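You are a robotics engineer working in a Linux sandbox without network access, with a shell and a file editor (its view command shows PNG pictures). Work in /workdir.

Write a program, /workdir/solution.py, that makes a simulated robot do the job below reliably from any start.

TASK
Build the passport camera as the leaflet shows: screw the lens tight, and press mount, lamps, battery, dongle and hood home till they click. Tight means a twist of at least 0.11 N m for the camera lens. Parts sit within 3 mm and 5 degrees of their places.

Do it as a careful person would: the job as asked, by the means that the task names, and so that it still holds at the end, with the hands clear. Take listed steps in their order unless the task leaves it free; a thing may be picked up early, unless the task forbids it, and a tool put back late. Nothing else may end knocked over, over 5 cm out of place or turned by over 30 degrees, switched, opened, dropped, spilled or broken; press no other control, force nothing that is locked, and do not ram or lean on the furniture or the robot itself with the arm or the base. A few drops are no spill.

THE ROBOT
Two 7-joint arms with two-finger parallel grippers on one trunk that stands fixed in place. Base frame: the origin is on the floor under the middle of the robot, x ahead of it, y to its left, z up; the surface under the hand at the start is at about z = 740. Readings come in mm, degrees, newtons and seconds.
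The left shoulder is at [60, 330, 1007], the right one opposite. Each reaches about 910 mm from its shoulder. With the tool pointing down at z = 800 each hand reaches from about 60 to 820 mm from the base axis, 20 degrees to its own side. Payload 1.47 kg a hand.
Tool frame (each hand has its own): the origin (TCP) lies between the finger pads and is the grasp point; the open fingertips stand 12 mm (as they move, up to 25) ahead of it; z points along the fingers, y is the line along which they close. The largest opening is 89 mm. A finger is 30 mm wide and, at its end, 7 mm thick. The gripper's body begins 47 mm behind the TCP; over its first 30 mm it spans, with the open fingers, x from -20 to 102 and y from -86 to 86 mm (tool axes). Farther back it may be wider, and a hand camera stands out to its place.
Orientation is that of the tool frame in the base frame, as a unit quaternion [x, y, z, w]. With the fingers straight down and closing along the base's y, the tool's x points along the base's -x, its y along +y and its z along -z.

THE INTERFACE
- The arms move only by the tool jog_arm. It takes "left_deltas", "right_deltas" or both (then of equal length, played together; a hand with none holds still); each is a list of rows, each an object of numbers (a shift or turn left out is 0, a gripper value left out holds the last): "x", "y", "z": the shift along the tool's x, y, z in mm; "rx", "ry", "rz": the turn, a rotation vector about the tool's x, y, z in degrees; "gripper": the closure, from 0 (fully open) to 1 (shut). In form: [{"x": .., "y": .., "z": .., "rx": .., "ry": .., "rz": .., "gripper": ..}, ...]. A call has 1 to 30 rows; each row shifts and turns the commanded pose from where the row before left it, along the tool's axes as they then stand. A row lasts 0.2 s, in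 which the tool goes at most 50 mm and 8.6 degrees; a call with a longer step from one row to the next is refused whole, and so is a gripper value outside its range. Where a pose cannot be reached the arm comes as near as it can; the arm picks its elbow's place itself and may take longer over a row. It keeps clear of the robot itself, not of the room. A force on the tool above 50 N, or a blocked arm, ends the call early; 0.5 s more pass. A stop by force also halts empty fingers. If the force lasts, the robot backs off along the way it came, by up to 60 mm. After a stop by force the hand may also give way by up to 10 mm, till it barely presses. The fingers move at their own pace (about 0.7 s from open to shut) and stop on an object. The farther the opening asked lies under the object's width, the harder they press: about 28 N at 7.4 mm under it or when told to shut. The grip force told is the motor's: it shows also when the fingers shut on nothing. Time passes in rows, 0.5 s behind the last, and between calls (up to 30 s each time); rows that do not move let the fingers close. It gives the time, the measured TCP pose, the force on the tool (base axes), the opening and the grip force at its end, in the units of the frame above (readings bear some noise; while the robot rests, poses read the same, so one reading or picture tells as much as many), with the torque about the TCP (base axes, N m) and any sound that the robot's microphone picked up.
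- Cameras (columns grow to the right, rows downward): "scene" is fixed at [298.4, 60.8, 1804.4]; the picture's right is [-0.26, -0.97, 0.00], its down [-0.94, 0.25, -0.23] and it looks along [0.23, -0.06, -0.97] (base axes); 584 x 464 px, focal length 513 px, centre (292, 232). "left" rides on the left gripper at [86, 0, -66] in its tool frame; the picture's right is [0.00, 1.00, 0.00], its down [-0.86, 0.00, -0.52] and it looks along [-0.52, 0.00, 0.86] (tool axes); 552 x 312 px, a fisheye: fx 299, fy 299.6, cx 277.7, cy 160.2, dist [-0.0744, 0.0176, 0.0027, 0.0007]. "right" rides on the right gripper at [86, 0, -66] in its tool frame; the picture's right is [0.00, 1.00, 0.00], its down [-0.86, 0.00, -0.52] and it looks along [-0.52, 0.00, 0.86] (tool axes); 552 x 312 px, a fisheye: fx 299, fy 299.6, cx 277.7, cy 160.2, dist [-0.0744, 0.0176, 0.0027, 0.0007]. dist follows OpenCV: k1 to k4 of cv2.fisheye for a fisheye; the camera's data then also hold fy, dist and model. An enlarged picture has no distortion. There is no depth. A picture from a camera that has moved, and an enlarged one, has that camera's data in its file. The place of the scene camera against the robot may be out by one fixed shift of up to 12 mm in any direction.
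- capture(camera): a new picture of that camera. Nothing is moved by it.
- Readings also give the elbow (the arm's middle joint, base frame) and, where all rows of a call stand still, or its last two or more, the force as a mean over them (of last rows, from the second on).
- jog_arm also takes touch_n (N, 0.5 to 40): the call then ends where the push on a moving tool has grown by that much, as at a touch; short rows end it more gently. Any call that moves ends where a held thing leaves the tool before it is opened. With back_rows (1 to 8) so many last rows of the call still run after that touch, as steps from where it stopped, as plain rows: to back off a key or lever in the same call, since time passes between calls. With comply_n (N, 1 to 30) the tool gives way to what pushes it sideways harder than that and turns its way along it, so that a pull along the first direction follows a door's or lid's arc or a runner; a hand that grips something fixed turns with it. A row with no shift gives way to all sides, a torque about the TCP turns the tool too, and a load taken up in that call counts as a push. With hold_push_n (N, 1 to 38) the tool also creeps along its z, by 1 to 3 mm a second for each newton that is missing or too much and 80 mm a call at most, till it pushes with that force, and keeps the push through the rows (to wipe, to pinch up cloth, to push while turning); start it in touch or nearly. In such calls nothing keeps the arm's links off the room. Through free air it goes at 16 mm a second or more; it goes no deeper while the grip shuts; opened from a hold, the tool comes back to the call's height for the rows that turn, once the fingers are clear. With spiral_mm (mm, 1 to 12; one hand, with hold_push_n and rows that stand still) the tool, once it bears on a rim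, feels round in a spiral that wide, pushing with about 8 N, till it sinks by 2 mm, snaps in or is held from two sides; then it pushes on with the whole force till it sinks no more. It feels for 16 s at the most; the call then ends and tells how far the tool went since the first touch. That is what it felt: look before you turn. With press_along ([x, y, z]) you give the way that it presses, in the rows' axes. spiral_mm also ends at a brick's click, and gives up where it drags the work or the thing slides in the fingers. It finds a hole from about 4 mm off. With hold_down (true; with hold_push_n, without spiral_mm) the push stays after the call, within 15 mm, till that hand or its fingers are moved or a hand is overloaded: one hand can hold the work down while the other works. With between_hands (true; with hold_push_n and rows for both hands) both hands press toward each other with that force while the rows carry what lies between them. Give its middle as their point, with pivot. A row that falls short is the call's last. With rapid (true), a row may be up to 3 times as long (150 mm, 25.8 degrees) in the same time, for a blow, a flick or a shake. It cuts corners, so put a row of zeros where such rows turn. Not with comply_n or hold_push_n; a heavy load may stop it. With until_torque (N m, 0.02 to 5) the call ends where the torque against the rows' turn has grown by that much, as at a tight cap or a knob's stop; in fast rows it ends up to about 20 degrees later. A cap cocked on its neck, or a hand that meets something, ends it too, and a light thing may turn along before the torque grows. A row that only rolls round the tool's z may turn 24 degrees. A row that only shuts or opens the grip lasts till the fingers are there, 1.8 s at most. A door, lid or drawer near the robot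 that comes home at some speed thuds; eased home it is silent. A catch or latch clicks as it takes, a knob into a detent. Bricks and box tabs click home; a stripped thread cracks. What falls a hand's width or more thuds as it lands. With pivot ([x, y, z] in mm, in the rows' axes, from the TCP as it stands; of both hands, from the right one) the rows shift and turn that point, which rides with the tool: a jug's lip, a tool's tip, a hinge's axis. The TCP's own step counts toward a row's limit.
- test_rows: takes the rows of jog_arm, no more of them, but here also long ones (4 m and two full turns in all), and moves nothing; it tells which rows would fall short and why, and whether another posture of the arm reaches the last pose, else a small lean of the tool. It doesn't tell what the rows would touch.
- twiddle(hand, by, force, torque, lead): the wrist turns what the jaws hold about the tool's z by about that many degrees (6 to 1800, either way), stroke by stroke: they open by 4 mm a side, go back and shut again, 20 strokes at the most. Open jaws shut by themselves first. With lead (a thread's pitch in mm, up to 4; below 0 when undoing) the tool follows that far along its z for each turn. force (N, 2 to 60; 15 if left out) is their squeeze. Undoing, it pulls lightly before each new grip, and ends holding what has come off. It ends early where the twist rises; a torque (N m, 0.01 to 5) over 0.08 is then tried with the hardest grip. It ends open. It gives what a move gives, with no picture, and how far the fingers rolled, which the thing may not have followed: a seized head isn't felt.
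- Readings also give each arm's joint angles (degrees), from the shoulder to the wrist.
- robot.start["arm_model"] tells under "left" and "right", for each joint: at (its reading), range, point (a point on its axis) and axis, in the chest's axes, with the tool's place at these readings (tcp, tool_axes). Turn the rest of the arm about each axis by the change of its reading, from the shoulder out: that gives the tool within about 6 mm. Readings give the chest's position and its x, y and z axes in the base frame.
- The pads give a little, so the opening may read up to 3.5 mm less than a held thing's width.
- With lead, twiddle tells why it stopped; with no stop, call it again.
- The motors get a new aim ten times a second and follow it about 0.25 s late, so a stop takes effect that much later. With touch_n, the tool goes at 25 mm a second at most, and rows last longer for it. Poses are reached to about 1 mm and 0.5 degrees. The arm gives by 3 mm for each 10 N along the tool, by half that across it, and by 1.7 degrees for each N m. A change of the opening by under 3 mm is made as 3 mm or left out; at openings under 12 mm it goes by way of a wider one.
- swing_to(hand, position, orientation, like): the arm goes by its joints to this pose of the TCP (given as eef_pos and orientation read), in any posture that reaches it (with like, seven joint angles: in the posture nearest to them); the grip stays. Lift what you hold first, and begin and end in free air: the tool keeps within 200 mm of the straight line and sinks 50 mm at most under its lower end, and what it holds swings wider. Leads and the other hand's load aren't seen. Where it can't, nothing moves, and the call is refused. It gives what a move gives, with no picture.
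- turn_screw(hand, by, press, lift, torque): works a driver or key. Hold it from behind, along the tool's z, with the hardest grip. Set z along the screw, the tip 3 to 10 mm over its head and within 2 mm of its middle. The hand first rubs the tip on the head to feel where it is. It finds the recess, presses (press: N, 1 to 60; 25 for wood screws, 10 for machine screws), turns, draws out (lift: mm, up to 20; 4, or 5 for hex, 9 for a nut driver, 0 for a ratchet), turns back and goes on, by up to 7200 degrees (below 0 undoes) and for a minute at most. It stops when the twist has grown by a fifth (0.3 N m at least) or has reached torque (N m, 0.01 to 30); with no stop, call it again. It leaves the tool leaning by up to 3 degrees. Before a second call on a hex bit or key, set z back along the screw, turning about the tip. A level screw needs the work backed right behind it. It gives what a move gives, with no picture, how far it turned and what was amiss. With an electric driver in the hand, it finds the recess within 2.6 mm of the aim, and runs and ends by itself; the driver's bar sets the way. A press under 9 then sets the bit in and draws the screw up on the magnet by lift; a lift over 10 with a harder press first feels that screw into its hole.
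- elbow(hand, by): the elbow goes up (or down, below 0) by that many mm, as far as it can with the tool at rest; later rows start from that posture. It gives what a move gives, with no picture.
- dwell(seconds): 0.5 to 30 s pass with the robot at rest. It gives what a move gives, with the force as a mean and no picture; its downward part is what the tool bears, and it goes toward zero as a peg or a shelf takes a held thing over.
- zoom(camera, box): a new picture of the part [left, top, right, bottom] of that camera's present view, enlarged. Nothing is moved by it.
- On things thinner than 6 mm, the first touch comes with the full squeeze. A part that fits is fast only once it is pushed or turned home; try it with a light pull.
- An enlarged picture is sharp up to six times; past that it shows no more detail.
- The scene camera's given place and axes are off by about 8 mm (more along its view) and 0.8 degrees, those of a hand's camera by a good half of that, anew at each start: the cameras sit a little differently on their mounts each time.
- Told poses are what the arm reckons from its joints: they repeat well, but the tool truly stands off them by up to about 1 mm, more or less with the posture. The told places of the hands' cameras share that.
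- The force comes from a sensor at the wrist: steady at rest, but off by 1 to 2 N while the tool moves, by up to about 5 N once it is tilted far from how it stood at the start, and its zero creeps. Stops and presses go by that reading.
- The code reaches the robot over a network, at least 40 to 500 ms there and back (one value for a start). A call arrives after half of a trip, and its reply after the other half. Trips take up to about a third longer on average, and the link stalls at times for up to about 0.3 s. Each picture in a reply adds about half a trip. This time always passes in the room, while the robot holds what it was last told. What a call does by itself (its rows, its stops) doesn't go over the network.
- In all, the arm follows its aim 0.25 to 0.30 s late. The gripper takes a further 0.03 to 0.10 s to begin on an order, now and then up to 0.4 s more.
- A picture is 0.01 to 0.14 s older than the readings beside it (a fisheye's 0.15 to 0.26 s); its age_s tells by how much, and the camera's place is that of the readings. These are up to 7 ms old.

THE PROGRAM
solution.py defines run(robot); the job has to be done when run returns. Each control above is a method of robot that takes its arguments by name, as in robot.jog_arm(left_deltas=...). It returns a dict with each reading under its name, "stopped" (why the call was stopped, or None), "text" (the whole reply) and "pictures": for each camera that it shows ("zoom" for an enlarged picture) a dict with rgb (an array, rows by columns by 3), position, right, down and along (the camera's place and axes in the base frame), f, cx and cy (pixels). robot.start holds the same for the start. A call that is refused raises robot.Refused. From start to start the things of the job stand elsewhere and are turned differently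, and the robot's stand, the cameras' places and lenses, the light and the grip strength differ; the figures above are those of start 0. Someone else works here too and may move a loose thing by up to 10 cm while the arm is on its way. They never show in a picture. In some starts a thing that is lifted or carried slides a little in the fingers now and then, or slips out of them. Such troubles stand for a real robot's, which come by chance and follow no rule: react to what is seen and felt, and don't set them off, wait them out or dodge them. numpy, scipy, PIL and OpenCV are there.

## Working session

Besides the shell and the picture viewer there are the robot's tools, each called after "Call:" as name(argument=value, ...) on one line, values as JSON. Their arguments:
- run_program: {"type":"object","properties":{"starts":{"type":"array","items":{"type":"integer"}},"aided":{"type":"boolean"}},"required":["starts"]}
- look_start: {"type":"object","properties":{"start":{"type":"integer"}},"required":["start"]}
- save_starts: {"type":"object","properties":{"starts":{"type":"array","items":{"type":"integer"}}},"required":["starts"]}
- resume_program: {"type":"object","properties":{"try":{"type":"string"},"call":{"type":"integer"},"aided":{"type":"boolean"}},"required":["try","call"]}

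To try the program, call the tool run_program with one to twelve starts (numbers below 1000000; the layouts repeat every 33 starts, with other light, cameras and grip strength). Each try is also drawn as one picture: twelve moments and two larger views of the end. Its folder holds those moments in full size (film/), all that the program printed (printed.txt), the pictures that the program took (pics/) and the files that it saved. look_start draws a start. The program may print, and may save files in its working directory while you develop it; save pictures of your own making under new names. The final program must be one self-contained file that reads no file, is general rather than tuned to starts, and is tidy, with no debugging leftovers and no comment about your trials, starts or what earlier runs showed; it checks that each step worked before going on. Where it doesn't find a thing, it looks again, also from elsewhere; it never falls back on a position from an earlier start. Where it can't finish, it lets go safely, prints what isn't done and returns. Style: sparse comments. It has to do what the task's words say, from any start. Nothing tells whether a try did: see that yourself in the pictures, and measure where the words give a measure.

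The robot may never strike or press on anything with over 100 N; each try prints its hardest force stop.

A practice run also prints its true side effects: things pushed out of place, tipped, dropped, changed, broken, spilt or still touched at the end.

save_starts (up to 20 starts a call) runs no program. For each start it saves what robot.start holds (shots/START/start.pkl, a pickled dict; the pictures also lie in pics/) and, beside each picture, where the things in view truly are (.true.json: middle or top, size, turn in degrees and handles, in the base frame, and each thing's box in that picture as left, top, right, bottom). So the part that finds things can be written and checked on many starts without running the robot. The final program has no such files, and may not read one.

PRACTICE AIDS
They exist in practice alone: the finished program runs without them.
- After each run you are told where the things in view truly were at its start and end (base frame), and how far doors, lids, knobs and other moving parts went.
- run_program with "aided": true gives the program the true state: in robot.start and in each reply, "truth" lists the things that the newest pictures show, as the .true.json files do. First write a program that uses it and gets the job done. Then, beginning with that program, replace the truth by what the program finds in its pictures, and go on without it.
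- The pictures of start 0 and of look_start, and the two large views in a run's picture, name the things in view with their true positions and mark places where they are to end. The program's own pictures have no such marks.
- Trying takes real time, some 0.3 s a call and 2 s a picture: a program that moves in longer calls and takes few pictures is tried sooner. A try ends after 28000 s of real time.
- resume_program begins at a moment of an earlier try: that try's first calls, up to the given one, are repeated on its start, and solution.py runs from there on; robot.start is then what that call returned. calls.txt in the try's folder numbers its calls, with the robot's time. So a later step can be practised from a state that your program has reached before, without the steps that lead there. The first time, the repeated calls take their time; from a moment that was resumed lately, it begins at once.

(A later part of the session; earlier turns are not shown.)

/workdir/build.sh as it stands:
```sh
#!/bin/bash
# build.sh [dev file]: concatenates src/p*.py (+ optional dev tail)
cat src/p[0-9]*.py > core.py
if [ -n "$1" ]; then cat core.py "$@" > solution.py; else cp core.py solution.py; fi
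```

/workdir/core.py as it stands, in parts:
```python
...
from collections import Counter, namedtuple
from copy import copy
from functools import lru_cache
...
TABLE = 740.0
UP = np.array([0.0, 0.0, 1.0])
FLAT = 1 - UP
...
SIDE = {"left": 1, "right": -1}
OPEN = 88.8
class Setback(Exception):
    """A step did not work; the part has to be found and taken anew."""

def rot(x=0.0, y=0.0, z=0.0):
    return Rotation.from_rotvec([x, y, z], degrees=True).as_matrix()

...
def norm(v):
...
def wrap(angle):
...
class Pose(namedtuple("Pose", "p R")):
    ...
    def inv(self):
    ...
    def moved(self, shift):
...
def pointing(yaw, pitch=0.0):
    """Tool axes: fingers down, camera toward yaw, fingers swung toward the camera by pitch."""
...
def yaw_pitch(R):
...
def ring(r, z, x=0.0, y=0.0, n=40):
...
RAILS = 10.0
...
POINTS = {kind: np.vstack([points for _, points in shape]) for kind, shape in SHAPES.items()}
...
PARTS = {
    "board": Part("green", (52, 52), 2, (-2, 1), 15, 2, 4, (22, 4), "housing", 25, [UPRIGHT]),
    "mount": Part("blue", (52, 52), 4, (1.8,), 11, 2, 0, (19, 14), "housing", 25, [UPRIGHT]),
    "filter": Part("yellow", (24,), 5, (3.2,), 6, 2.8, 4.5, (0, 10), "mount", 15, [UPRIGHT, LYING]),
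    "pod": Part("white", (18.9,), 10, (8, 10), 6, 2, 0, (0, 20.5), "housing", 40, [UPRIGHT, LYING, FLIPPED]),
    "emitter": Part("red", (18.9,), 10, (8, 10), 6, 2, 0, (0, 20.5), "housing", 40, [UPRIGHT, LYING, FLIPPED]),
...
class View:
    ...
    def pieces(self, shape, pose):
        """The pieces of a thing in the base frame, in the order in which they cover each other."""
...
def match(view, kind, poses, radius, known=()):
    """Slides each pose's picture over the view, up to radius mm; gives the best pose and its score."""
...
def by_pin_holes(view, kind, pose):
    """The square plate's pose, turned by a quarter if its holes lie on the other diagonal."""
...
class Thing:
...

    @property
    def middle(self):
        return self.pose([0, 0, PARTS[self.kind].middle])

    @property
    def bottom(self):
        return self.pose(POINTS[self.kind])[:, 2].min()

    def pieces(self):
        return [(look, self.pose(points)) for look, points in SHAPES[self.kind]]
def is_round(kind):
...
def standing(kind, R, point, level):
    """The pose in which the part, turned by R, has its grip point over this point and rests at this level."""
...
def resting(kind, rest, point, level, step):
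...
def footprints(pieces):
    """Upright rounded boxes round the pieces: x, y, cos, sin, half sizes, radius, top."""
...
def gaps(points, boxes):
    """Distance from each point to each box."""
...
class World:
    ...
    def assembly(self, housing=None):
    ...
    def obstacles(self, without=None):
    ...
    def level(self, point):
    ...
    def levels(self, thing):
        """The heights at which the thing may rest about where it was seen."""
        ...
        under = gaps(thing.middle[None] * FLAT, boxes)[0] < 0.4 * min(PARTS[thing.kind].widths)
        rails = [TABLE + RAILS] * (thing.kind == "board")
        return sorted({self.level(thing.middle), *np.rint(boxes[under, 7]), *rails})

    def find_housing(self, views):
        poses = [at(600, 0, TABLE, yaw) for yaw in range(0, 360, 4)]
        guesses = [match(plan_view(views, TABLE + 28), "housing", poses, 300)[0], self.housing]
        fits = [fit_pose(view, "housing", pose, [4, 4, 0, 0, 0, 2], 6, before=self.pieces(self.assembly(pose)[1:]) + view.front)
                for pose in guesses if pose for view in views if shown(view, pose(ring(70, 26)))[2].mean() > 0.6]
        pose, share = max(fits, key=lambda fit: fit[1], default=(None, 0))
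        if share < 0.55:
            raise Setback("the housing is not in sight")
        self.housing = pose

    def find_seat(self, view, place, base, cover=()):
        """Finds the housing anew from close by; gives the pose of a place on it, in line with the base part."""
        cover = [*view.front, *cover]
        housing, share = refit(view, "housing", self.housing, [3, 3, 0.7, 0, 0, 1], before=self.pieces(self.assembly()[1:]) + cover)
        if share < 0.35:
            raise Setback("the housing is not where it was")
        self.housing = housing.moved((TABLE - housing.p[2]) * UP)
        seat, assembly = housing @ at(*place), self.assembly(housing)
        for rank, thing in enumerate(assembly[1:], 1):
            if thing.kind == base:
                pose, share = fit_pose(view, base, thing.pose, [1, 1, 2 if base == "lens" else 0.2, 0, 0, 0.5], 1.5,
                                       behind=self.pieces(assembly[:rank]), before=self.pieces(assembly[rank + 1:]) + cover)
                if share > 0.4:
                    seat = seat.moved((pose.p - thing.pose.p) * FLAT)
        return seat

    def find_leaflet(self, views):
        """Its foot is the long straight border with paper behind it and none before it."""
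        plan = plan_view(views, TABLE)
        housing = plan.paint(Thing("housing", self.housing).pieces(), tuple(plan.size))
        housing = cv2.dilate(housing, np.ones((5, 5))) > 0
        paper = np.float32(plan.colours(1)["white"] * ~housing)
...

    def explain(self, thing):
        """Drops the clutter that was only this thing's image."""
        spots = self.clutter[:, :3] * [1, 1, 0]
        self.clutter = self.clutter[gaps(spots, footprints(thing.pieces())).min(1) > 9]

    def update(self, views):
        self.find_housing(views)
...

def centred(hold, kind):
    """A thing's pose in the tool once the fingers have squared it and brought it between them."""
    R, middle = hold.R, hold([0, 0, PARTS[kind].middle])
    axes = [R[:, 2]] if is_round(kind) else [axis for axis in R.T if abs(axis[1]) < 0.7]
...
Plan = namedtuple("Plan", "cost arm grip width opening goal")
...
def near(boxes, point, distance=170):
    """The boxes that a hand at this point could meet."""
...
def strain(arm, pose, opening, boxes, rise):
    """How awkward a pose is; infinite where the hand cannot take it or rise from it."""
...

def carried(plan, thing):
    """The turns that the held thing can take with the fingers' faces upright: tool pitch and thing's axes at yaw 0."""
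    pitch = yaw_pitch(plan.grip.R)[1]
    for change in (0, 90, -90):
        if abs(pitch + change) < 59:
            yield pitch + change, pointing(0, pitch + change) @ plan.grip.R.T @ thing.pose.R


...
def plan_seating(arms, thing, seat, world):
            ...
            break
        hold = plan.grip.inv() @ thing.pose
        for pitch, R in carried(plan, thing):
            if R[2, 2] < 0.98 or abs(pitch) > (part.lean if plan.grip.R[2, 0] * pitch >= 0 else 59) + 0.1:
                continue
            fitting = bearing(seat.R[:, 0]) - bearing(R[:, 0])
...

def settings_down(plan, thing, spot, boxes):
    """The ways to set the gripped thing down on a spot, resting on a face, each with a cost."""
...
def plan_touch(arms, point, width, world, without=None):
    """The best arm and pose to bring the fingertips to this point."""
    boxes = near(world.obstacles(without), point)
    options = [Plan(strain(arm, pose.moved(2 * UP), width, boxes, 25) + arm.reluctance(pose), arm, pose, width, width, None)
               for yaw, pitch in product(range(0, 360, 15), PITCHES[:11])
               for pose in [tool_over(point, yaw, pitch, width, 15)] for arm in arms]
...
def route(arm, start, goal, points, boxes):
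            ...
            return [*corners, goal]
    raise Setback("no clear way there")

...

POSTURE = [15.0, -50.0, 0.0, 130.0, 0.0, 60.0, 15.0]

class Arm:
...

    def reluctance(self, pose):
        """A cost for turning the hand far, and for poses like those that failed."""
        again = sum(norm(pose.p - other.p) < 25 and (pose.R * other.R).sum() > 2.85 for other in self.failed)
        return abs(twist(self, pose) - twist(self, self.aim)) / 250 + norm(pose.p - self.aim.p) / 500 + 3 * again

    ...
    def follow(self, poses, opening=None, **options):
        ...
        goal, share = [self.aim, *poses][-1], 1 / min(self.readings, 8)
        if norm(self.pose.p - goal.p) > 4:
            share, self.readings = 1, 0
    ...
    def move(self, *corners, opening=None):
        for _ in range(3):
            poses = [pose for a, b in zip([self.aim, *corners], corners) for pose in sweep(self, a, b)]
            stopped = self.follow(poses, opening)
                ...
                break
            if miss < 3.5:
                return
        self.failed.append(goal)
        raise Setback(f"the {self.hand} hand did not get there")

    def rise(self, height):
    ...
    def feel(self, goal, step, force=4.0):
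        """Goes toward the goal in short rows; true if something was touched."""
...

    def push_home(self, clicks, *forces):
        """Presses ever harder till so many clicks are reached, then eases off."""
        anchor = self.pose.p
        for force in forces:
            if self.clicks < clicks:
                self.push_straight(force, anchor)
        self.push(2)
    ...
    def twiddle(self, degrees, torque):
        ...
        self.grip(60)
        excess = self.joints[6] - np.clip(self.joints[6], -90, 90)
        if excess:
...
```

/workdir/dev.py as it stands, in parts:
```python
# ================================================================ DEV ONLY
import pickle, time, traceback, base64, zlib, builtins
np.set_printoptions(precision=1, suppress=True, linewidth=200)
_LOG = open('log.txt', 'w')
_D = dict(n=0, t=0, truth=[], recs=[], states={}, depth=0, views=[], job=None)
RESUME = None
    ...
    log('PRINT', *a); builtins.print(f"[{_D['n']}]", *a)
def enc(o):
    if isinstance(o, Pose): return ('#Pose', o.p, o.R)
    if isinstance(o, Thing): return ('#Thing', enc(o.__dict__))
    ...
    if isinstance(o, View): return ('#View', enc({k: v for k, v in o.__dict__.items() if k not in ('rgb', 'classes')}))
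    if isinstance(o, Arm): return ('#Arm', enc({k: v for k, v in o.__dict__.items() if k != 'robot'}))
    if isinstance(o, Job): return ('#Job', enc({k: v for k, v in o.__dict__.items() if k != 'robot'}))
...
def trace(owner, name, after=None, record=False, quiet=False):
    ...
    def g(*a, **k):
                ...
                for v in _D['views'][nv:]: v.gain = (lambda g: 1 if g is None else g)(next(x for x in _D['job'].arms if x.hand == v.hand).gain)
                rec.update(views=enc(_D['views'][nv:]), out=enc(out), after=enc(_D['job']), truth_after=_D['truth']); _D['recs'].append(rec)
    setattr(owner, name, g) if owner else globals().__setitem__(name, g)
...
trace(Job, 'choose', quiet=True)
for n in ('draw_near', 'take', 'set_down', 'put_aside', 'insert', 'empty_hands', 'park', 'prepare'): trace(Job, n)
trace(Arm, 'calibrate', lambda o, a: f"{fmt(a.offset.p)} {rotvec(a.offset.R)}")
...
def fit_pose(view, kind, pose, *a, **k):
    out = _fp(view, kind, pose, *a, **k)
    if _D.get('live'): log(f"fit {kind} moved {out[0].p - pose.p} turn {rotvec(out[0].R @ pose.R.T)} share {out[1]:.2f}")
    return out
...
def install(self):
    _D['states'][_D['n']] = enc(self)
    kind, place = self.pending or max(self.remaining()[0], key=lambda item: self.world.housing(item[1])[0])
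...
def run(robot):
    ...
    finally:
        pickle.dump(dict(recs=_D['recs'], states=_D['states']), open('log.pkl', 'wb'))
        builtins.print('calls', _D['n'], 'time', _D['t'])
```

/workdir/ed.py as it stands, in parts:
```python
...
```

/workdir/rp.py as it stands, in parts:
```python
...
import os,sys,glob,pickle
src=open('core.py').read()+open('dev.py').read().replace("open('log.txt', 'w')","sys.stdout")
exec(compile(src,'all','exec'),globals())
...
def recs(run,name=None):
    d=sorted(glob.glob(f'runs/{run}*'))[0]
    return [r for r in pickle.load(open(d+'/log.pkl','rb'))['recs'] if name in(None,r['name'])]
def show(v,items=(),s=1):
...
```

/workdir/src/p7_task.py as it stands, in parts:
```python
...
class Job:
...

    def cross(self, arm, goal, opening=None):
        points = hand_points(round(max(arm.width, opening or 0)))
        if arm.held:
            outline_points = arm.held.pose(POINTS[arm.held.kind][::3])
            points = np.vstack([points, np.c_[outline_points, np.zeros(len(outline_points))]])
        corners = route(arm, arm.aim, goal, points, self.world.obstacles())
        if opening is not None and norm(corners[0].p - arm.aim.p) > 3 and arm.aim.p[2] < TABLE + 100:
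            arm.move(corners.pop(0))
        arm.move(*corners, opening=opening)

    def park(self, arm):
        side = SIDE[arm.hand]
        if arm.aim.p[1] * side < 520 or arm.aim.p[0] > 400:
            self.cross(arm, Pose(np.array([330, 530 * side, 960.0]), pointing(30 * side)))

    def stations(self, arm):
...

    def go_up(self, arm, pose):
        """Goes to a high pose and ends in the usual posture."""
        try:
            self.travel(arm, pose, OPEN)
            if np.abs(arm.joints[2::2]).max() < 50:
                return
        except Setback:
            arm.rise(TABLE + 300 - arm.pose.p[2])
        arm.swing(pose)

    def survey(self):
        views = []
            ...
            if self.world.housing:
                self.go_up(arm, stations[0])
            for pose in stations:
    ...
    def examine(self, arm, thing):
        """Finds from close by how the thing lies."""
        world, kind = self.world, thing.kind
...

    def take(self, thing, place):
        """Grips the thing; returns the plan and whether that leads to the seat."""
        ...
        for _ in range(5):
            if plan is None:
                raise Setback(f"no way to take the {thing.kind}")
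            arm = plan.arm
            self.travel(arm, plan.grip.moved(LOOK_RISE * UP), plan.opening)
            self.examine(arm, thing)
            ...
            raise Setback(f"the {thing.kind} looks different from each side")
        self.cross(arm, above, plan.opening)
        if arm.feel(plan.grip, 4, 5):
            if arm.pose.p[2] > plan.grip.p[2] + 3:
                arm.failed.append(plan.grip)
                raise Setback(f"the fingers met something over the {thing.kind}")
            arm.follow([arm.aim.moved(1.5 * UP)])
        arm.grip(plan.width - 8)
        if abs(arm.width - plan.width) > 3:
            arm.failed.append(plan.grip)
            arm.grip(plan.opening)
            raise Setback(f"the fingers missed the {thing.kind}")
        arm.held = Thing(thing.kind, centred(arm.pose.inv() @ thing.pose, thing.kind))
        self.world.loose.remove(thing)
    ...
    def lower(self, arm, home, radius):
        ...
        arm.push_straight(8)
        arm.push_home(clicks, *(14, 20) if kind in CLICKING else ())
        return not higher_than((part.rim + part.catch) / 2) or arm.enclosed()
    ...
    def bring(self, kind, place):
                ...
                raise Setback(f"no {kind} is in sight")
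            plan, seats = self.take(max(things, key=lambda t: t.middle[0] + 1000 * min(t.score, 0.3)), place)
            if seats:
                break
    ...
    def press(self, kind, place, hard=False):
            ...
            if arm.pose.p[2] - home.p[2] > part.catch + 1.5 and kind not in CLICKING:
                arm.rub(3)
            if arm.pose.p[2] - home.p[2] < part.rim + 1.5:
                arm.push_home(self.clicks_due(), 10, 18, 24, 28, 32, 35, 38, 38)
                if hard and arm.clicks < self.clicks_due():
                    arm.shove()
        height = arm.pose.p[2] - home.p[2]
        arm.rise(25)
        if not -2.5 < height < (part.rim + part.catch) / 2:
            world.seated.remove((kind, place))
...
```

```bash
cd /workdir && cat > e3.py <<'E'
from ed import sub
sub('p1','''def rot(x=0.0''','''class Shortfall(Setback):
    """A hand did not get where it was sent."""


def rot(x=0.0''')

# ---- world
sub('p4','''        rails = [TABLE + RAILS] * (thing.kind == "board")
        return sorted({self.level(thing.middle), *np.rint(boxes[under, 7]), *rails})
''','''        rails = [TABLE + RAILS] * (thing.kind == "board")
        return sorted({*map(self.level, thing.middle + ring(25, 0, n=8)), *np.rint(boxes[under, 7]), *rails})

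    def locate(self, view, thing):
        """Finds from close by how the thing lies: on one of its faces, or leaning on something."""
        kind, scene = thing.kind, dict(behind=self.pieces(self.assembly()), before=view.front)

        def fitted(poses, free):
            pose, score = match(view, kind, poses, 22)
            turning = 0 if is_round(kind) and abs(pose.R[2, 2]) > 0.9 else 4
            spread = np.array([3, 3, 4, 12, 12, turning] if free else [2, 2, 0.3, 0, 0, turning])
            pose, _ = fit_pose(view, kind, pose, spread, 5 if free else 2.5, **scene)
            pose = by_pin_holes(view, kind, pose) if kind in ("board", "mount") else pose
            pose, share = fit_pose(view, kind, pose, 0.6 * spread, 1.5, **scene)
            return share + min(score, 0.5), Thing(kind, pose)

        flat = []
        for rest in PARTS[kind].rests:
            if not any(merit > 1.15 for merit, _ in flat):
                flat += [fitted(resting(kind, rest, thing.middle, level, 8), False) for level in self.levels(thing)]
        flat.sort(key=lambda fit: -fit[0])
        merit, best = flat[0]
        if merit <= 1.15:
            tilts = [rot(*axis) for angle in (20, 40) for axis in ring(angle, 0, n=8)]
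            seeds = [[best.pose]] + [[standing(kind, R @ t.pose.R, t.middle, t.bottom) for R in tilts] for _, t in flat[:4]]
            top, leaning = max((fitted(poses, True) for poses in seeds), key=lambda fit: fit[0])
            if top > merit + 0.15 and leaning.pose.R[2] @ best.pose.R[2] < np.cos(np.radians(4.5)):
                merit, best = top, leaning
        if merit < 0.65:
            raise Setback(f"the {kind} is not where it was")
        thing.pose = best.pose
        spots = self.clutter[:, :3] * [1, 1, 0]
        self.clutter = self.clutter[gaps(spots, footprints(thing.pieces())).min(1) > 9]
''')
sub('p4','''    def explain(self, thing):
        """Drops the clutter that was only this thing's image."""
        spots = self.clutter[:, :3] * [1, 1, 0]
        self.clutter = self.clutter[gaps(spots, footprints(thing.pieces())).min(1) > 9]

''','')
sub('p4','''def centred(hold, kind):
    """A thing's pose in the tool once the fingers have squared it and brought it between them."""
''','''def centred(grip, thing):
    """The thing's pose in the tool once the fingers have squared it and brought it between them."""
    hold, kind = grip.inv() @ thing.pose, thing.kind
''')

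# ---- planning
sub('p5','''def carried(plan, thing):
    """The turns that the held thing can take with the fingers' faces upright: tool pitch and thing's axes at yaw 0."""
    pitch = yaw_pitch(plan.grip.R)[1]
    for change in (0, 90, -90):
        if abs(pitch + change) < 59:
            yield pitch + change, pointing(0, pitch + change) @ plan.grip.R.T @ thing.pose.R
''','''def carried(hold):
    """The tool's pitches that bring a face of the held thing down, each with the thing's axes at yaw 0."""
    upright = np.degrees(np.arctan2(hold.R[0, 2], -hold.R[2, 2]))
    for pitch in wrap(upright + np.arange(0, 360, 90)):
        if abs(pitch) < 59:
            yield pitch, pointing(0, pitch) @ hold.R
''')
sub('p5','''        hold = plan.grip.inv() @ thing.pose
        for pitch, R in carried(plan, thing):
            if R[2, 2] < 0.98 or abs(pitch) > (part.lean if plan.grip.R[2, 0] * pitch >= 0 else 59) + 0.1:
''','''        hold = centred(plan.grip, thing)
        for pitch, R in carried(hold):
            if R[2, 2] < 0.9 or abs(pitch) > (part.lean if thing.pose.R[2, 2] > 0.7 else 59) + 0.1:
''')
sub('p5','''    hold = plan.grip.inv() @ thing.pose
    for pitch, R in carried(plan, thing):
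        for yaw in range(0, 360, 30):''','''    hold = centred(plan.grip, thing)
    for _, R in carried(hold):
        for yaw in range(0, 360, 30):''')
sub('p5','''    """The best arm and pose to bring the fingertips to this point."""
    boxes = near(world.obstacles(without), point)
    options = [Plan(strain(arm, pose.moved(2 * UP), width, boxes, 25) + arm.reluctance(pose), arm, pose, width, width, None)
''','''    """The best arm and pose to bring the fingertips to this point; spread ones slide off unless they stand upright."""
    boxes = near(world.obstacles(without), point)
    options = [Plan(strain(arm, pose.moved(2 * UP), width, boxes, 25) + arm.reluctance(pose) + abs(pitch) * width / 25,
                    arm, pose, width, width, None)
''')
sub('p5','''def settings_down(plan''','''def way_out(world, thing):
    """The shift along the ground that brings the thing farthest from what stands round it."""
    boxes = world.obstacles(thing)
    boxes, start = boxes[boxes[:, 7] > thing.bottom + 3], thing.middle * FLAT
    return max(ring(40, 0, n=16), key=lambda way: np.minimum(gaps(start + np.outer([0.3, 0.6, 1], way), boxes).min(1), 70).sum())


def settings_down(plan''')
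sub('p5','raise Setback("no clear way there")','raise Shortfall("no clear way there")')

# ---- arm
sub('p6','POSTURE = [15.0, -50.0, 0.0, 130.0, 0.0, 60.0, 15.0]','POSTURE = [5.0, -10.0, 0.0, 120.0, 0.0, 60.0, 5.0]')
sub('p6','''    def reluctance(self, pose):
        """A cost for turning the hand far, and for poses like those that failed."""
        again = sum(norm(pose.p - other.p) < 25 and (pose.R * other.R).sum() > 2.85 for other in self.failed)
''','''    @property
    def contorted(self):
        """Whether the shoulder or the wrist has drifted over into its mirrored posture, where joints soon run out."""
        return abs(self.joints[2]) > 75 or abs(self.joints[4]) > 110

    def reluctance(self, pose):
        """A cost for turning the hand far, and for poses like those that failed."""
        again = sum(norm(pose.p - other.p) < 30 and abs(pose.R[:, 1] @ other.R[:, 1]) > 0.95 for other in self.failed)
''')
sub('p6','if norm(self.pose.p - goal.p) > 4:','if norm(self.pose.p - goal.p) > 2.5:')
sub('p6','''        for _ in range(3):
            poses = [pose''','''        for allowed in (3.5, 3.5, 6):
            poses = [pose''')
sub('p6','if miss < 3.5:','if miss < allowed:')
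sub('p6','raise Setback(f"the {self.hand} hand did not get there")','raise Shortfall(f"the {self.hand} hand did not get there")')
sub('p6','''    def push_home(self, clicks, *forces):
        """Presses ever harder till so many clicks are reached, then eases off."""
        anchor = self.pose.p
        for force in forces:
            if self.clicks < clicks:
''','''    def push_home(self, home, clicks, *forces):
        """Presses ever harder till so many clicks are reached or the fingers slip past home, then eases off."""
        anchor = self.pose.p
        for force in forces:
            if self.clicks < clicks and self.pose.p[2] > min(home.p[2], anchor[2] - 1) - 1.5:
''')
sub('p6','excess = self.joints[6] - np.clip(self.joints[6], -90, 90)','excess = SIDE[self.hand] * (self.joints[6] - np.clip(self.joints[6], -90, 90))')

# ---- job
sub('p7','''    def cross(self, arm, goal, opening=None):
        points''','''    def cross(self, arm, goal, opening=None):
        """Goes to the goal, by way of the usual posture if need be."""
        if not (arm.contorted and norm(goal.p - arm.aim.p) > 80):
            with suppress(Shortfall):
                return self.fly(arm, goal, opening)
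        rest = np.array([520, 280 * SIDE[arm.hand], 1000.0])
        try:
            self.fly(arm, Pose(rest, arm.aim.R))
        except Shortfall:
            arm.rise(rest[2] - arm.pose.p[2])
        arm.swing(Pose(rest, pointing(0)))
        self.fly(arm, goal, opening)

    def fly(self, arm, goal, opening=None):
        points''')
sub('p1','from copy import copy','from contextlib import suppress\nfrom copy import copy')
sub('p7','''    def go_up(self, arm, pose):
        """Goes to a high pose and ends in the usual posture."""
        try:
            self.travel(arm, pose, OPEN)
            if np.abs(arm.joints[2::2]).max() < 50:
                return
        except Setback:
            arm.rise(TABLE + 300 - arm.pose.p[2])
        arm.swing(pose)

''','')
sub('p7','self.go_up(arm, stations[0])','self.travel(arm, stations[0], OPEN)')
s=open('src/p7_task.py').read()
a=s.index('        """Finds from close by how the thing lies."""');b=s.index('    def take(self')
s=s[:a]+'''        self.world.locate(arm.look(thing.middle, 0.5 * np.ptp(POINTS[thing.kind], axis=0).max() + 30), thing)

    def drag(self, thing):
        """Draws a thing that can't be gripped where it lies into free room, with the fingertips on its top."""
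        top = np.append(thing.middle[:2], thing.pose(POINTS[thing.kind])[:, 2].max())
        plan = plan_touch(self.arms, top, 0, self.world, thing)
        if plan:
            arm = plan.arm
            self.travel(arm, plan.grip.moved(15 * UP), 0)
            if arm.feel(plan.grip.moved((thing.bottom - top[2] - 2) * UP), 2):
                arm.push(4, np.tile(way_out(self.world, thing) / 12, (12, 1)))
            arm.rise(35)

'''+s[b:]
open('src/p7_task.py','w').write(s)
sub('p7','''            if plan is None:
                raise Setback(f"no way to take the {thing.kind}")
''','''            if plan is None:
                self.drag(thing)
                raise Setback(f"there was no room to take the {thing.kind}")
''')
sub('p7','''                arm.failed.append(plan.grip)
                raise Setback(f"the fingers met something over the {thing.kind}")
''','''                arm.failed.append(plan.grip)
                if sum(norm(pose.p - plan.grip.p) < 30 for pose in arm.failed) > 1:
                    arm.rise(35)
                    self.drag(thing)
                raise Setback(f"the fingers met something over the {thing.kind}")
''')
sub('p7','centred(arm.pose.inv() @ thing.pose, thing.kind)','centred(arm.pose, thing)')
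sub('p7','''        self.cross(arm, above, plan.opening)''','''        self.cross(arm, above, plan.opening)''')
sub('p7','arm.push_home(clicks, *(14, 20)','arm.push_home(home, clicks, *(14, 20)')
sub('p7','''            plan, seats = self.take(max(things, key=lambda t: t.middle[0] + 1000 * min(t.score, 0.3)), place)
''','''            thing = max(things, key=lambda t: t.middle[0] + 1000 * min(t.score, 0.3) + 10 * world.level(t.middle))
            plan, seats = self.take(thing, place)
''')
sub('p7','''                arm.rub(3)
            if arm.pose.p[2] - home.p[2] < part.rim + 1.5:
                arm.push_home(self.clicks_due(), 10, 18, 24, 28, 32, 35, 38, 38)
                if hard and arm.clicks < self.clicks_due():
                    arm.shove()
        height = arm.pose.p[2] - home.p[2]
''','''                arm.rub(3)
        height = arm.pose.p[2] - home.p[2]
        if -2.5 < height < part.rim + 1.5:
            arm.push_home(home, self.clicks_due(), 10, 18, 24, 28, 32, 35, 38, 38)
            if hard and arm.clicks < self.clicks_due() and arm.pose.p[2] > home.p[2] - 1.5:
                arm.shove()
            height = max(arm.pose.p[2] - home.p[2], 0)
''')
sub('dev.py',"rec.update(views=enc(_D['views'][nv:]), out=enc(out), after=enc(_D['job']), truth_after=_D['truth']); _D['recs'].append(rec)",
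"rec.update(views=enc(_D['views'][nv:]), out=enc(out), after=enc(_D['job']), truth_after=_D['truth']); pickle.dump(rec, _REC); _REC.flush(); del _D['views'][nv:]")
sub('dev.py',"_D = dict(","_REC = open('recs.pkl', 'wb')\n_D = dict(")
sub('dev.py',"if isinstance(o, Arm): return ('#Arm', enc({k: v for k, v in o.__dict__.items() if k != 'robot'}))",
"if isinstance(o, View) and o.tool is None: pass\n    if isinstance(o, Arm):\n        d = enc({k: v for k, v in o.__dict__.items() if k != 'robot'})\n        if d['wide']: d['wide'][1]['shot'] = dict(d['wide'][1]['shot'], rgb=_BLANK)\n        return ('#Arm', d)")
sub('dev.py',"    if isinstance(o, View) and o.tool is None: pass\n","")
sub('dev.py',"def enc(o):\n    if isinstance(o, Pose)","_BLANK = np.zeros((2, 2, 3), np.uint8)\ndef enc(o):\n    if isinstance(o, Pose)")
sub('dev.py',"_D['states'][_D['n']] = enc(self)","_D['states'][_D['n']] = enc(self); pickle.dump(dict(states=_D['states']), open('log.pkl', 'wb'))")
sub('dev.py',"        pickle.dump(dict(recs=_D['recs'], states=_D['states']), open('log.pkl', 'wb'))\n","        import resource; log('maxrss', resource.getrusage(0).ru_maxrss // 1024)\n")
sub('dev.py',"('draw_near', 'take',","('drag', 'draw_near', 'take',")
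sub('dev.py',"    if _D.get('live'): log(","    if _D.get('live') and sys._getframe(1).f_code.co_name != 'fitted': log(")
sub('dev.py',"import pickle, time,","import sys, pickle, time,")
sub('rp.py',"""    return [r for r in pickle.load(open(d+'/log.pkl','rb'))['recs'] if name in(None,r['name'])]""",
"""    if not os.path.exists(d+'/recs.pkl'): return [r for r in pickle.load(open(d+'/log.pkl','rb'))['recs'] if name in(None,r['name'])]
    f=open(d+'/recs.pkl','rb');out=[]
    while 1:
        try: r=pickle.load(f)
        except Exception: return out
        if name in(None,r['name']): out.append(r)""")
sub('rp.py',""".replace("open('log.txt', 'w')","sys.stdout")""",""".replace("open('log.txt', 'w')","sys.stdout").replace("open('recs.pkl', 'wb')","open(os.devnull,'wb')")""")
E
python e3.py && ./build.sh dev.py && cat > t22.py <<'E'
exec(open('rp.py').read())
import collections,time
_D['live']=False
out=collections.defaultdict(list)
for d in sorted(sum([glob.glob(f'runs/{a}*') for a in sys.argv[1:]],[])):
    if not os.path.exists(d+'/log.pkl'): continue
    for r in recs(d[5:],'examine'):
        job=dec(r['job']);th=dec(r['args'][1]);view=dec(r['views'][0]);world=job.world;kind=th.kind
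        t0=time.process_time()
        c=[x for x in r['truth_after'] if _KIND.get(x['name'])==kind]
        tr=min(c,key=lambda x:norm(x['centre']-th.middle)) if c else None
        try: world.locate(view,th)
        except Setback as e: builtins.print(d[5:],r['n'],e,tr and (round(norm(tr['centre']-th.middle)),tr['tilt'])); continue
        P=th.pose(POINTS[kind]);e=(P.max(0)+P.min(0))/2-tr['centre']
        tilt=np.degrees(np.arccos(np.clip(th.pose.R[2,2],-1,1)))
        out[kind].append((norm(e[:2]),abs(e[2]),time.process_time()-t0))
        if norm(e)>2.6 or abs(tilt-tr['tilt'])>2 or tr['tilt'] not in (0,90): builtins.print(d[5:],r['n'],kind,'err',e,f"tilt {tilt:.1f} true",tr['tilt'])
for k,v in out.items():
    v=np.array(v);builtins.print(k,len(v),*[' '.join(f"{x:.2f}" for x in np.percentile(v[:,i],[50,90,100]))+' |' for i in range(3)])
E
python t22.py 018 019 020
```

```text
018_start10 116 pod err [0.5 0.5 0.2] tilt 180.0 true 0
018_start10 159 pod err [-0.3  0.9  0.2] tilt 180.0 true 0
018_start10 195 pod err [-0.5 -0.2  0.2] tilt 180.0 true 0
018_start5 100 emitter err [-0.  -0.9  0.2] tilt 180.0 true 0
018_start6 203 the pod is not where it was (66, 0)
018_start6 257 pod err [-0.7 -1.   0.2] tilt 180.0 true 0
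018_start8 354 dongle err [ 0.4 -3.4 -0. ] tilt 90.0 true 90
019_start10 79 mount err [-1.1 -0.5 -2.5] tilt 9.8 true 10
019_start10 81 mount err [-0.7  0.8 -2.9] tilt 10.1 true 10
019_start10 102 mount err [ 0.2  0.6 -1.1] tilt 9.8 true 10
019_start10 122 mount err [-0.2  0.1 -2. ] tilt 9.9 true 10
019_start10 124 mount err [-0.9  0.6 -1.5] tilt 10.1 true 10
019_start10 126 mount err [-0.4  0.9 -2.1] tilt 10.2 true 10
019_start10 148 mount err [ 0.5  1.  -2.1] tilt 9.8 true 10
019_start10 150 mount err [ 0.4  1.1 -1.6] tilt 9.9 true 10
019_start8 248 pod err [ 0.1 -0.2  0.2] tilt 180.0 true 0
019_start8 338 dongle err [ 1.  -2.7 -0. ] tilt 90.0 true 90
020_start12 444 hood err [ 0.1  2.9 -0. ] tilt 0.0 true 0
020_start12 498 the hood is not where it was (138, 0)
020_start12 517 hood err [ 3.5 10.  14.1] tilt 21.1 true 0
020_start12 535 the hood is not where it was (84, 0)
020_start12 606 the hood is not where it was (136, 0)
020_start16 95 pod err [-0.4 -0.4  0.2] tilt 180.0 true 0
020_start16 150 the pod is not where it was (79, 0)
020_start16 457 the hood is not where it was (131, 0)
020_start16 476 the hood is not where it was (61, 0)
020_start16 496 the hood is not where it was (79, 0)
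020_start16 515 hood err [-23.5  -8.6 -21.1] tilt 90.0 true 0
020_start16 534 the hood is not where it was (131, 0)
020_start16 553 the hood is not where it was (61, 0)
board 21 0.82 1.44 2.32 | 0.44 0.58 0.60 | 0.21 0.39 0.41 |
mount 33 0.73 1.47 2.02 | 0.37 2.06 2.88 | 0.10 0.21 0.22 |
filter 22 0.84 1.50 1.80 | 0.06 0.09 0.18 | 0.05 0.05 0.05 |
emitter 54 0.63 1.15 1.44 | 0.20 0.22 0.24 | 0.08 0.08 0.19 |
pod 153 0.72 1.13 1.74 | 0.31 0.35 0.36 | 0.07 0.08 0.20 |
battery 32 0.67 1.08 1.61 | 0.25 0.30 0.34 | 0.09 0.10 0.66 |
dongle 22 1.23 2.22 3.42 | 0.02 0.09 0.09 | 0.12 0.13 0.13 |
lens 15 0.71 0.93 1.18 | 0.26 0.45 0.49 | 0.06 0.49 0.50 |
hood 21 0.84 2.89 24.99 | 0.11 1.00 21.09 | 0.05 0.42 2.09 |
```

```bash
cd /workdir && cat > e4.py <<'E'
from ed import sub
sub('p2','"housing", 40, [UPRIGHT, LYING, FLIPPED])','"housing", 40, [UPRIGHT, LYING])',2)
sub('p4','''            return share + min(score, 0.5), Thing(kind, pose)
''','''            unusual = abs(pose.R[2, 2] - rot(*PARTS[kind].rests[0])[2, 2]) > 0.7
            return share + min(score, 0.5) - 0.1 * unusual, Thing(kind, pose)
''')
E
python e4.py && ./build.sh dev.py && python t22.py 018 019 020 | grep -v "hood is\|mount err"; cat > v/drop.py <<'E'

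# DEV: lets go of each part once, somewhere on its way to the seat
_ins = Job.insert
_dropped = set()
def insert(self, arm, goal, place):
    key = (arm.held.kind, place)
    rng = np.random.default_rng(abs(int(self.world.housing.p[0] * 1000 + place[0] * 7 + place[1] * 13 + place[2])) + SEED)
    if key not in _dropped and rng.random() < (0.6 if key[0] in ('pod', 'emitter') else 1):
        _dropped.add(key)
        fly = self.fly
        def falling(a, g, opening=None):
            if a is not arm or norm((g.p - self.world.housing(place))[:2]) > 60: return fly(a, g, opening)
            del self.fly
            def move(*corners, opening=None):
                del arm.move
                poses = [pose for a, b in zip([arm.aim, *corners], corners) for pose in sweep(arm, a, b)]
                k = int(rng.integers(3, min(max(len(poses) - 3, 4), 17)))
                poses = poses[:k + 4]
                rows = []
                for a, b in zip([arm.aim, *poses], poses):
                    step = a.inv() @ b
                    rows.append(dict(zip(("x", "y", "z", "rx", "ry", "rz"), map(float, [*step.p, *rotvec(step.R)]))))
                rows[min(k, len(rows) - 1)]['gripper'] = float(max(0, 1 - (arm.width + 8) / OPEN))
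                arm.held = None
                arm.jog(rows); arm.call('dwell', seconds=2); arm.aim, arm.readings = arm.pose, 0
                arm.look()
                log('!! DROPPED', key[0], true_near(key[0], arm.pose.p), 'row', k, 'housing', fmt(self.world.housing))
                raise Setback('DROP ' + key[0])
            arm.move = move
            fly(a, g, opening)
        self.fly = falling
    _dropped.add(key)
    _ins(self, arm, goal, place)
Job.insert = insert
SEED = 0
_build = Job.build
def build(self):
    while self.remaining():
        n = len(self.world.seated); self.rounds = 0
        _build(self)
        if len(self.world.seated) == n or self.rounds < 30: break
Job.build = build
E
./build.sh dev.py v/drop.py; python -c "import ast;ast.parse(open('solution.py').read())"
```

```text
018_start6 203 the pod is not where it was (66, 0)
018_start8 354 dongle err [ 0.4 -3.4 -0. ] tilt 90.0 true 90
019_start8 338 dongle err [ 1.  -2.7 -0. ] tilt 90.0 true 90
020_start12 444 hood err [ 0.1  2.9 -0. ] tilt 0.0 true 0
020_start12 517 hood err [ 3.5 10.  14.1] tilt 21.1 true 0
020_start16 150 the pod is not where it was (79, 0)
board 21 0.82 1.44 2.32 | 0.44 0.58 0.60 | 0.19 0.36 0.36 |
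mount 33 0.73 1.47 2.02 | 0.37 2.06 2.88 | 0.10 0.20 0.20 |
filter 22 0.84 1.50 1.80 | 0.06 0.09 0.18 | 0.05 0.05 0.05 |
emitter 54 0.63 1.15 1.44 | 0.20 0.22 0.24 | 0.07 0.07 0.22 |
pod 153 0.73 1.13 1.74 | 0.31 0.35 0.36 | 0.07 0.07 0.26 |
battery 32 0.67 1.08 1.61 | 0.25 0.30 0.34 | 0.09 0.09 0.61 |
dongle 22 1.23 2.22 3.42 | 0.02 0.09 0.09 | 0.11 0.12 0.13 |
lens 15 0.71 0.93 1.18 | 0.26 0.45 0.49 | 0.05 0.46 0.48 |
hood 20 0.80 1.58 10.59 | 0.10 0.91 14.08 | 0.05 0.40 1.92 |
```

```bash
cd /workdir && ls && cat build.sh && cat v/drop.py && wc -l src/* && ls runs | tail -5
```

```text
build.sh
col.py
colours.pkl
core.py
dev.py
dv.py
e1.py
e2.py
e3.py
e4.py
ed.py
f1.py
f2.py
ins.py
lay.py
lg.sh
mkres.py
mont.py
pics
rect.py
rp.py
runs
sh.py
shots
solution.py
src
start0
t1.py
t10.py
t11.py
t12.py
t13.py
t14.py
t15.py
t16.py
t17.py
t18.py
t19.py
t2.py
t20.py
t21.py
t22.py
t3.py
t4.py
t5.py
t6.py
t7.py
t8.py
t9.py
v
x1.npy
x_base.py
x_fit.py
#!/bin/bash
# build.sh [dev file]: concatenates src/p*.py (+ optional dev tail)
cat src/p[0-9]*.py > core.py
if [ -n "$1" ]; then cat core.py "$@" > solution.py; else cp core.py solution.py; fi

# DEV: lets go of each part once, somewhere on its way to the seat
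_ins = Job.insert
_dropped = set()
def insert(self, arm, goal, place):
    key = (arm.held.kind, place)
    rng = np.random.default_rng(abs(int(self.world.housing.p[0] * 1000 + place[0] * 7 + place[1] * 13 + place[2])) + SEED)
    if key not in _dropped and rng.random() < (0.6 if key[0] in ('pod', 'emitter') else 1):
        _dropped.add(key)
        fly = self.fly
        def falling(a, g, opening=None):
            if a is not arm or norm((g.p - self.world.housing(place))[:2]) > 60: return fly(a, g, opening)
            del self.fly
            def move(*corners, opening=None):
                del arm.move
                poses = [pose for a, b in zip([arm.aim, *corners], corners) for pose in sweep(arm, a, b)]
                k = int(rng.integers(3, min(max(len(poses) - 3, 4), 17)))
                poses = poses[:k + 4]
                rows = []
                for a, b in zip([arm.aim, *poses], poses):
                    step = a.inv() @ b
                    rows.append(dict(zip(("x", "y", "z", "rx", "ry", "rz"), map(float, [*step.p, *rotvec(step.R)]))))
                rows[min(k, len(rows) - 1)]['gripper'] = float(max(0, 1 - (arm.width + 8) / OPEN))
                arm.held = None
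                arm.jog(rows); arm.call('dwell', seconds=2); arm.aim, arm.readings = arm.pose, 0
                arm.look()
                log('!! DROPPED', key[0], true_near(key[0], arm.pose.p), 'row', k, 'housing', fmt(self.world.housing))
                raise Setback('DROP ' + key[0])
            arm.move = move
            fly(a, g, opening)
        self.fly = falling
    _dropped.add(key)
    _ins(self, arm, goal, place)
Job.insert = insert
SEED = 0
_build = Job.build
def build(self):
    while self.remaining():
        n = len(self.world.seated); self.rounds = 0
        _build(self)
        if len(self.world.seated) == n or self.rounds < 30: break
Job.build = build
   83 src/p1_base.py
  155 src/p2_shapes.py
  272 src/p3_vision.py
  269 src/p4_world.py
  239 src/p5_plan.py
  199 src/p6_arm.py
  382 src/p7_task.py
 1599 total
020_start16
020_start17
020_start18
020_start19
021_start0
```

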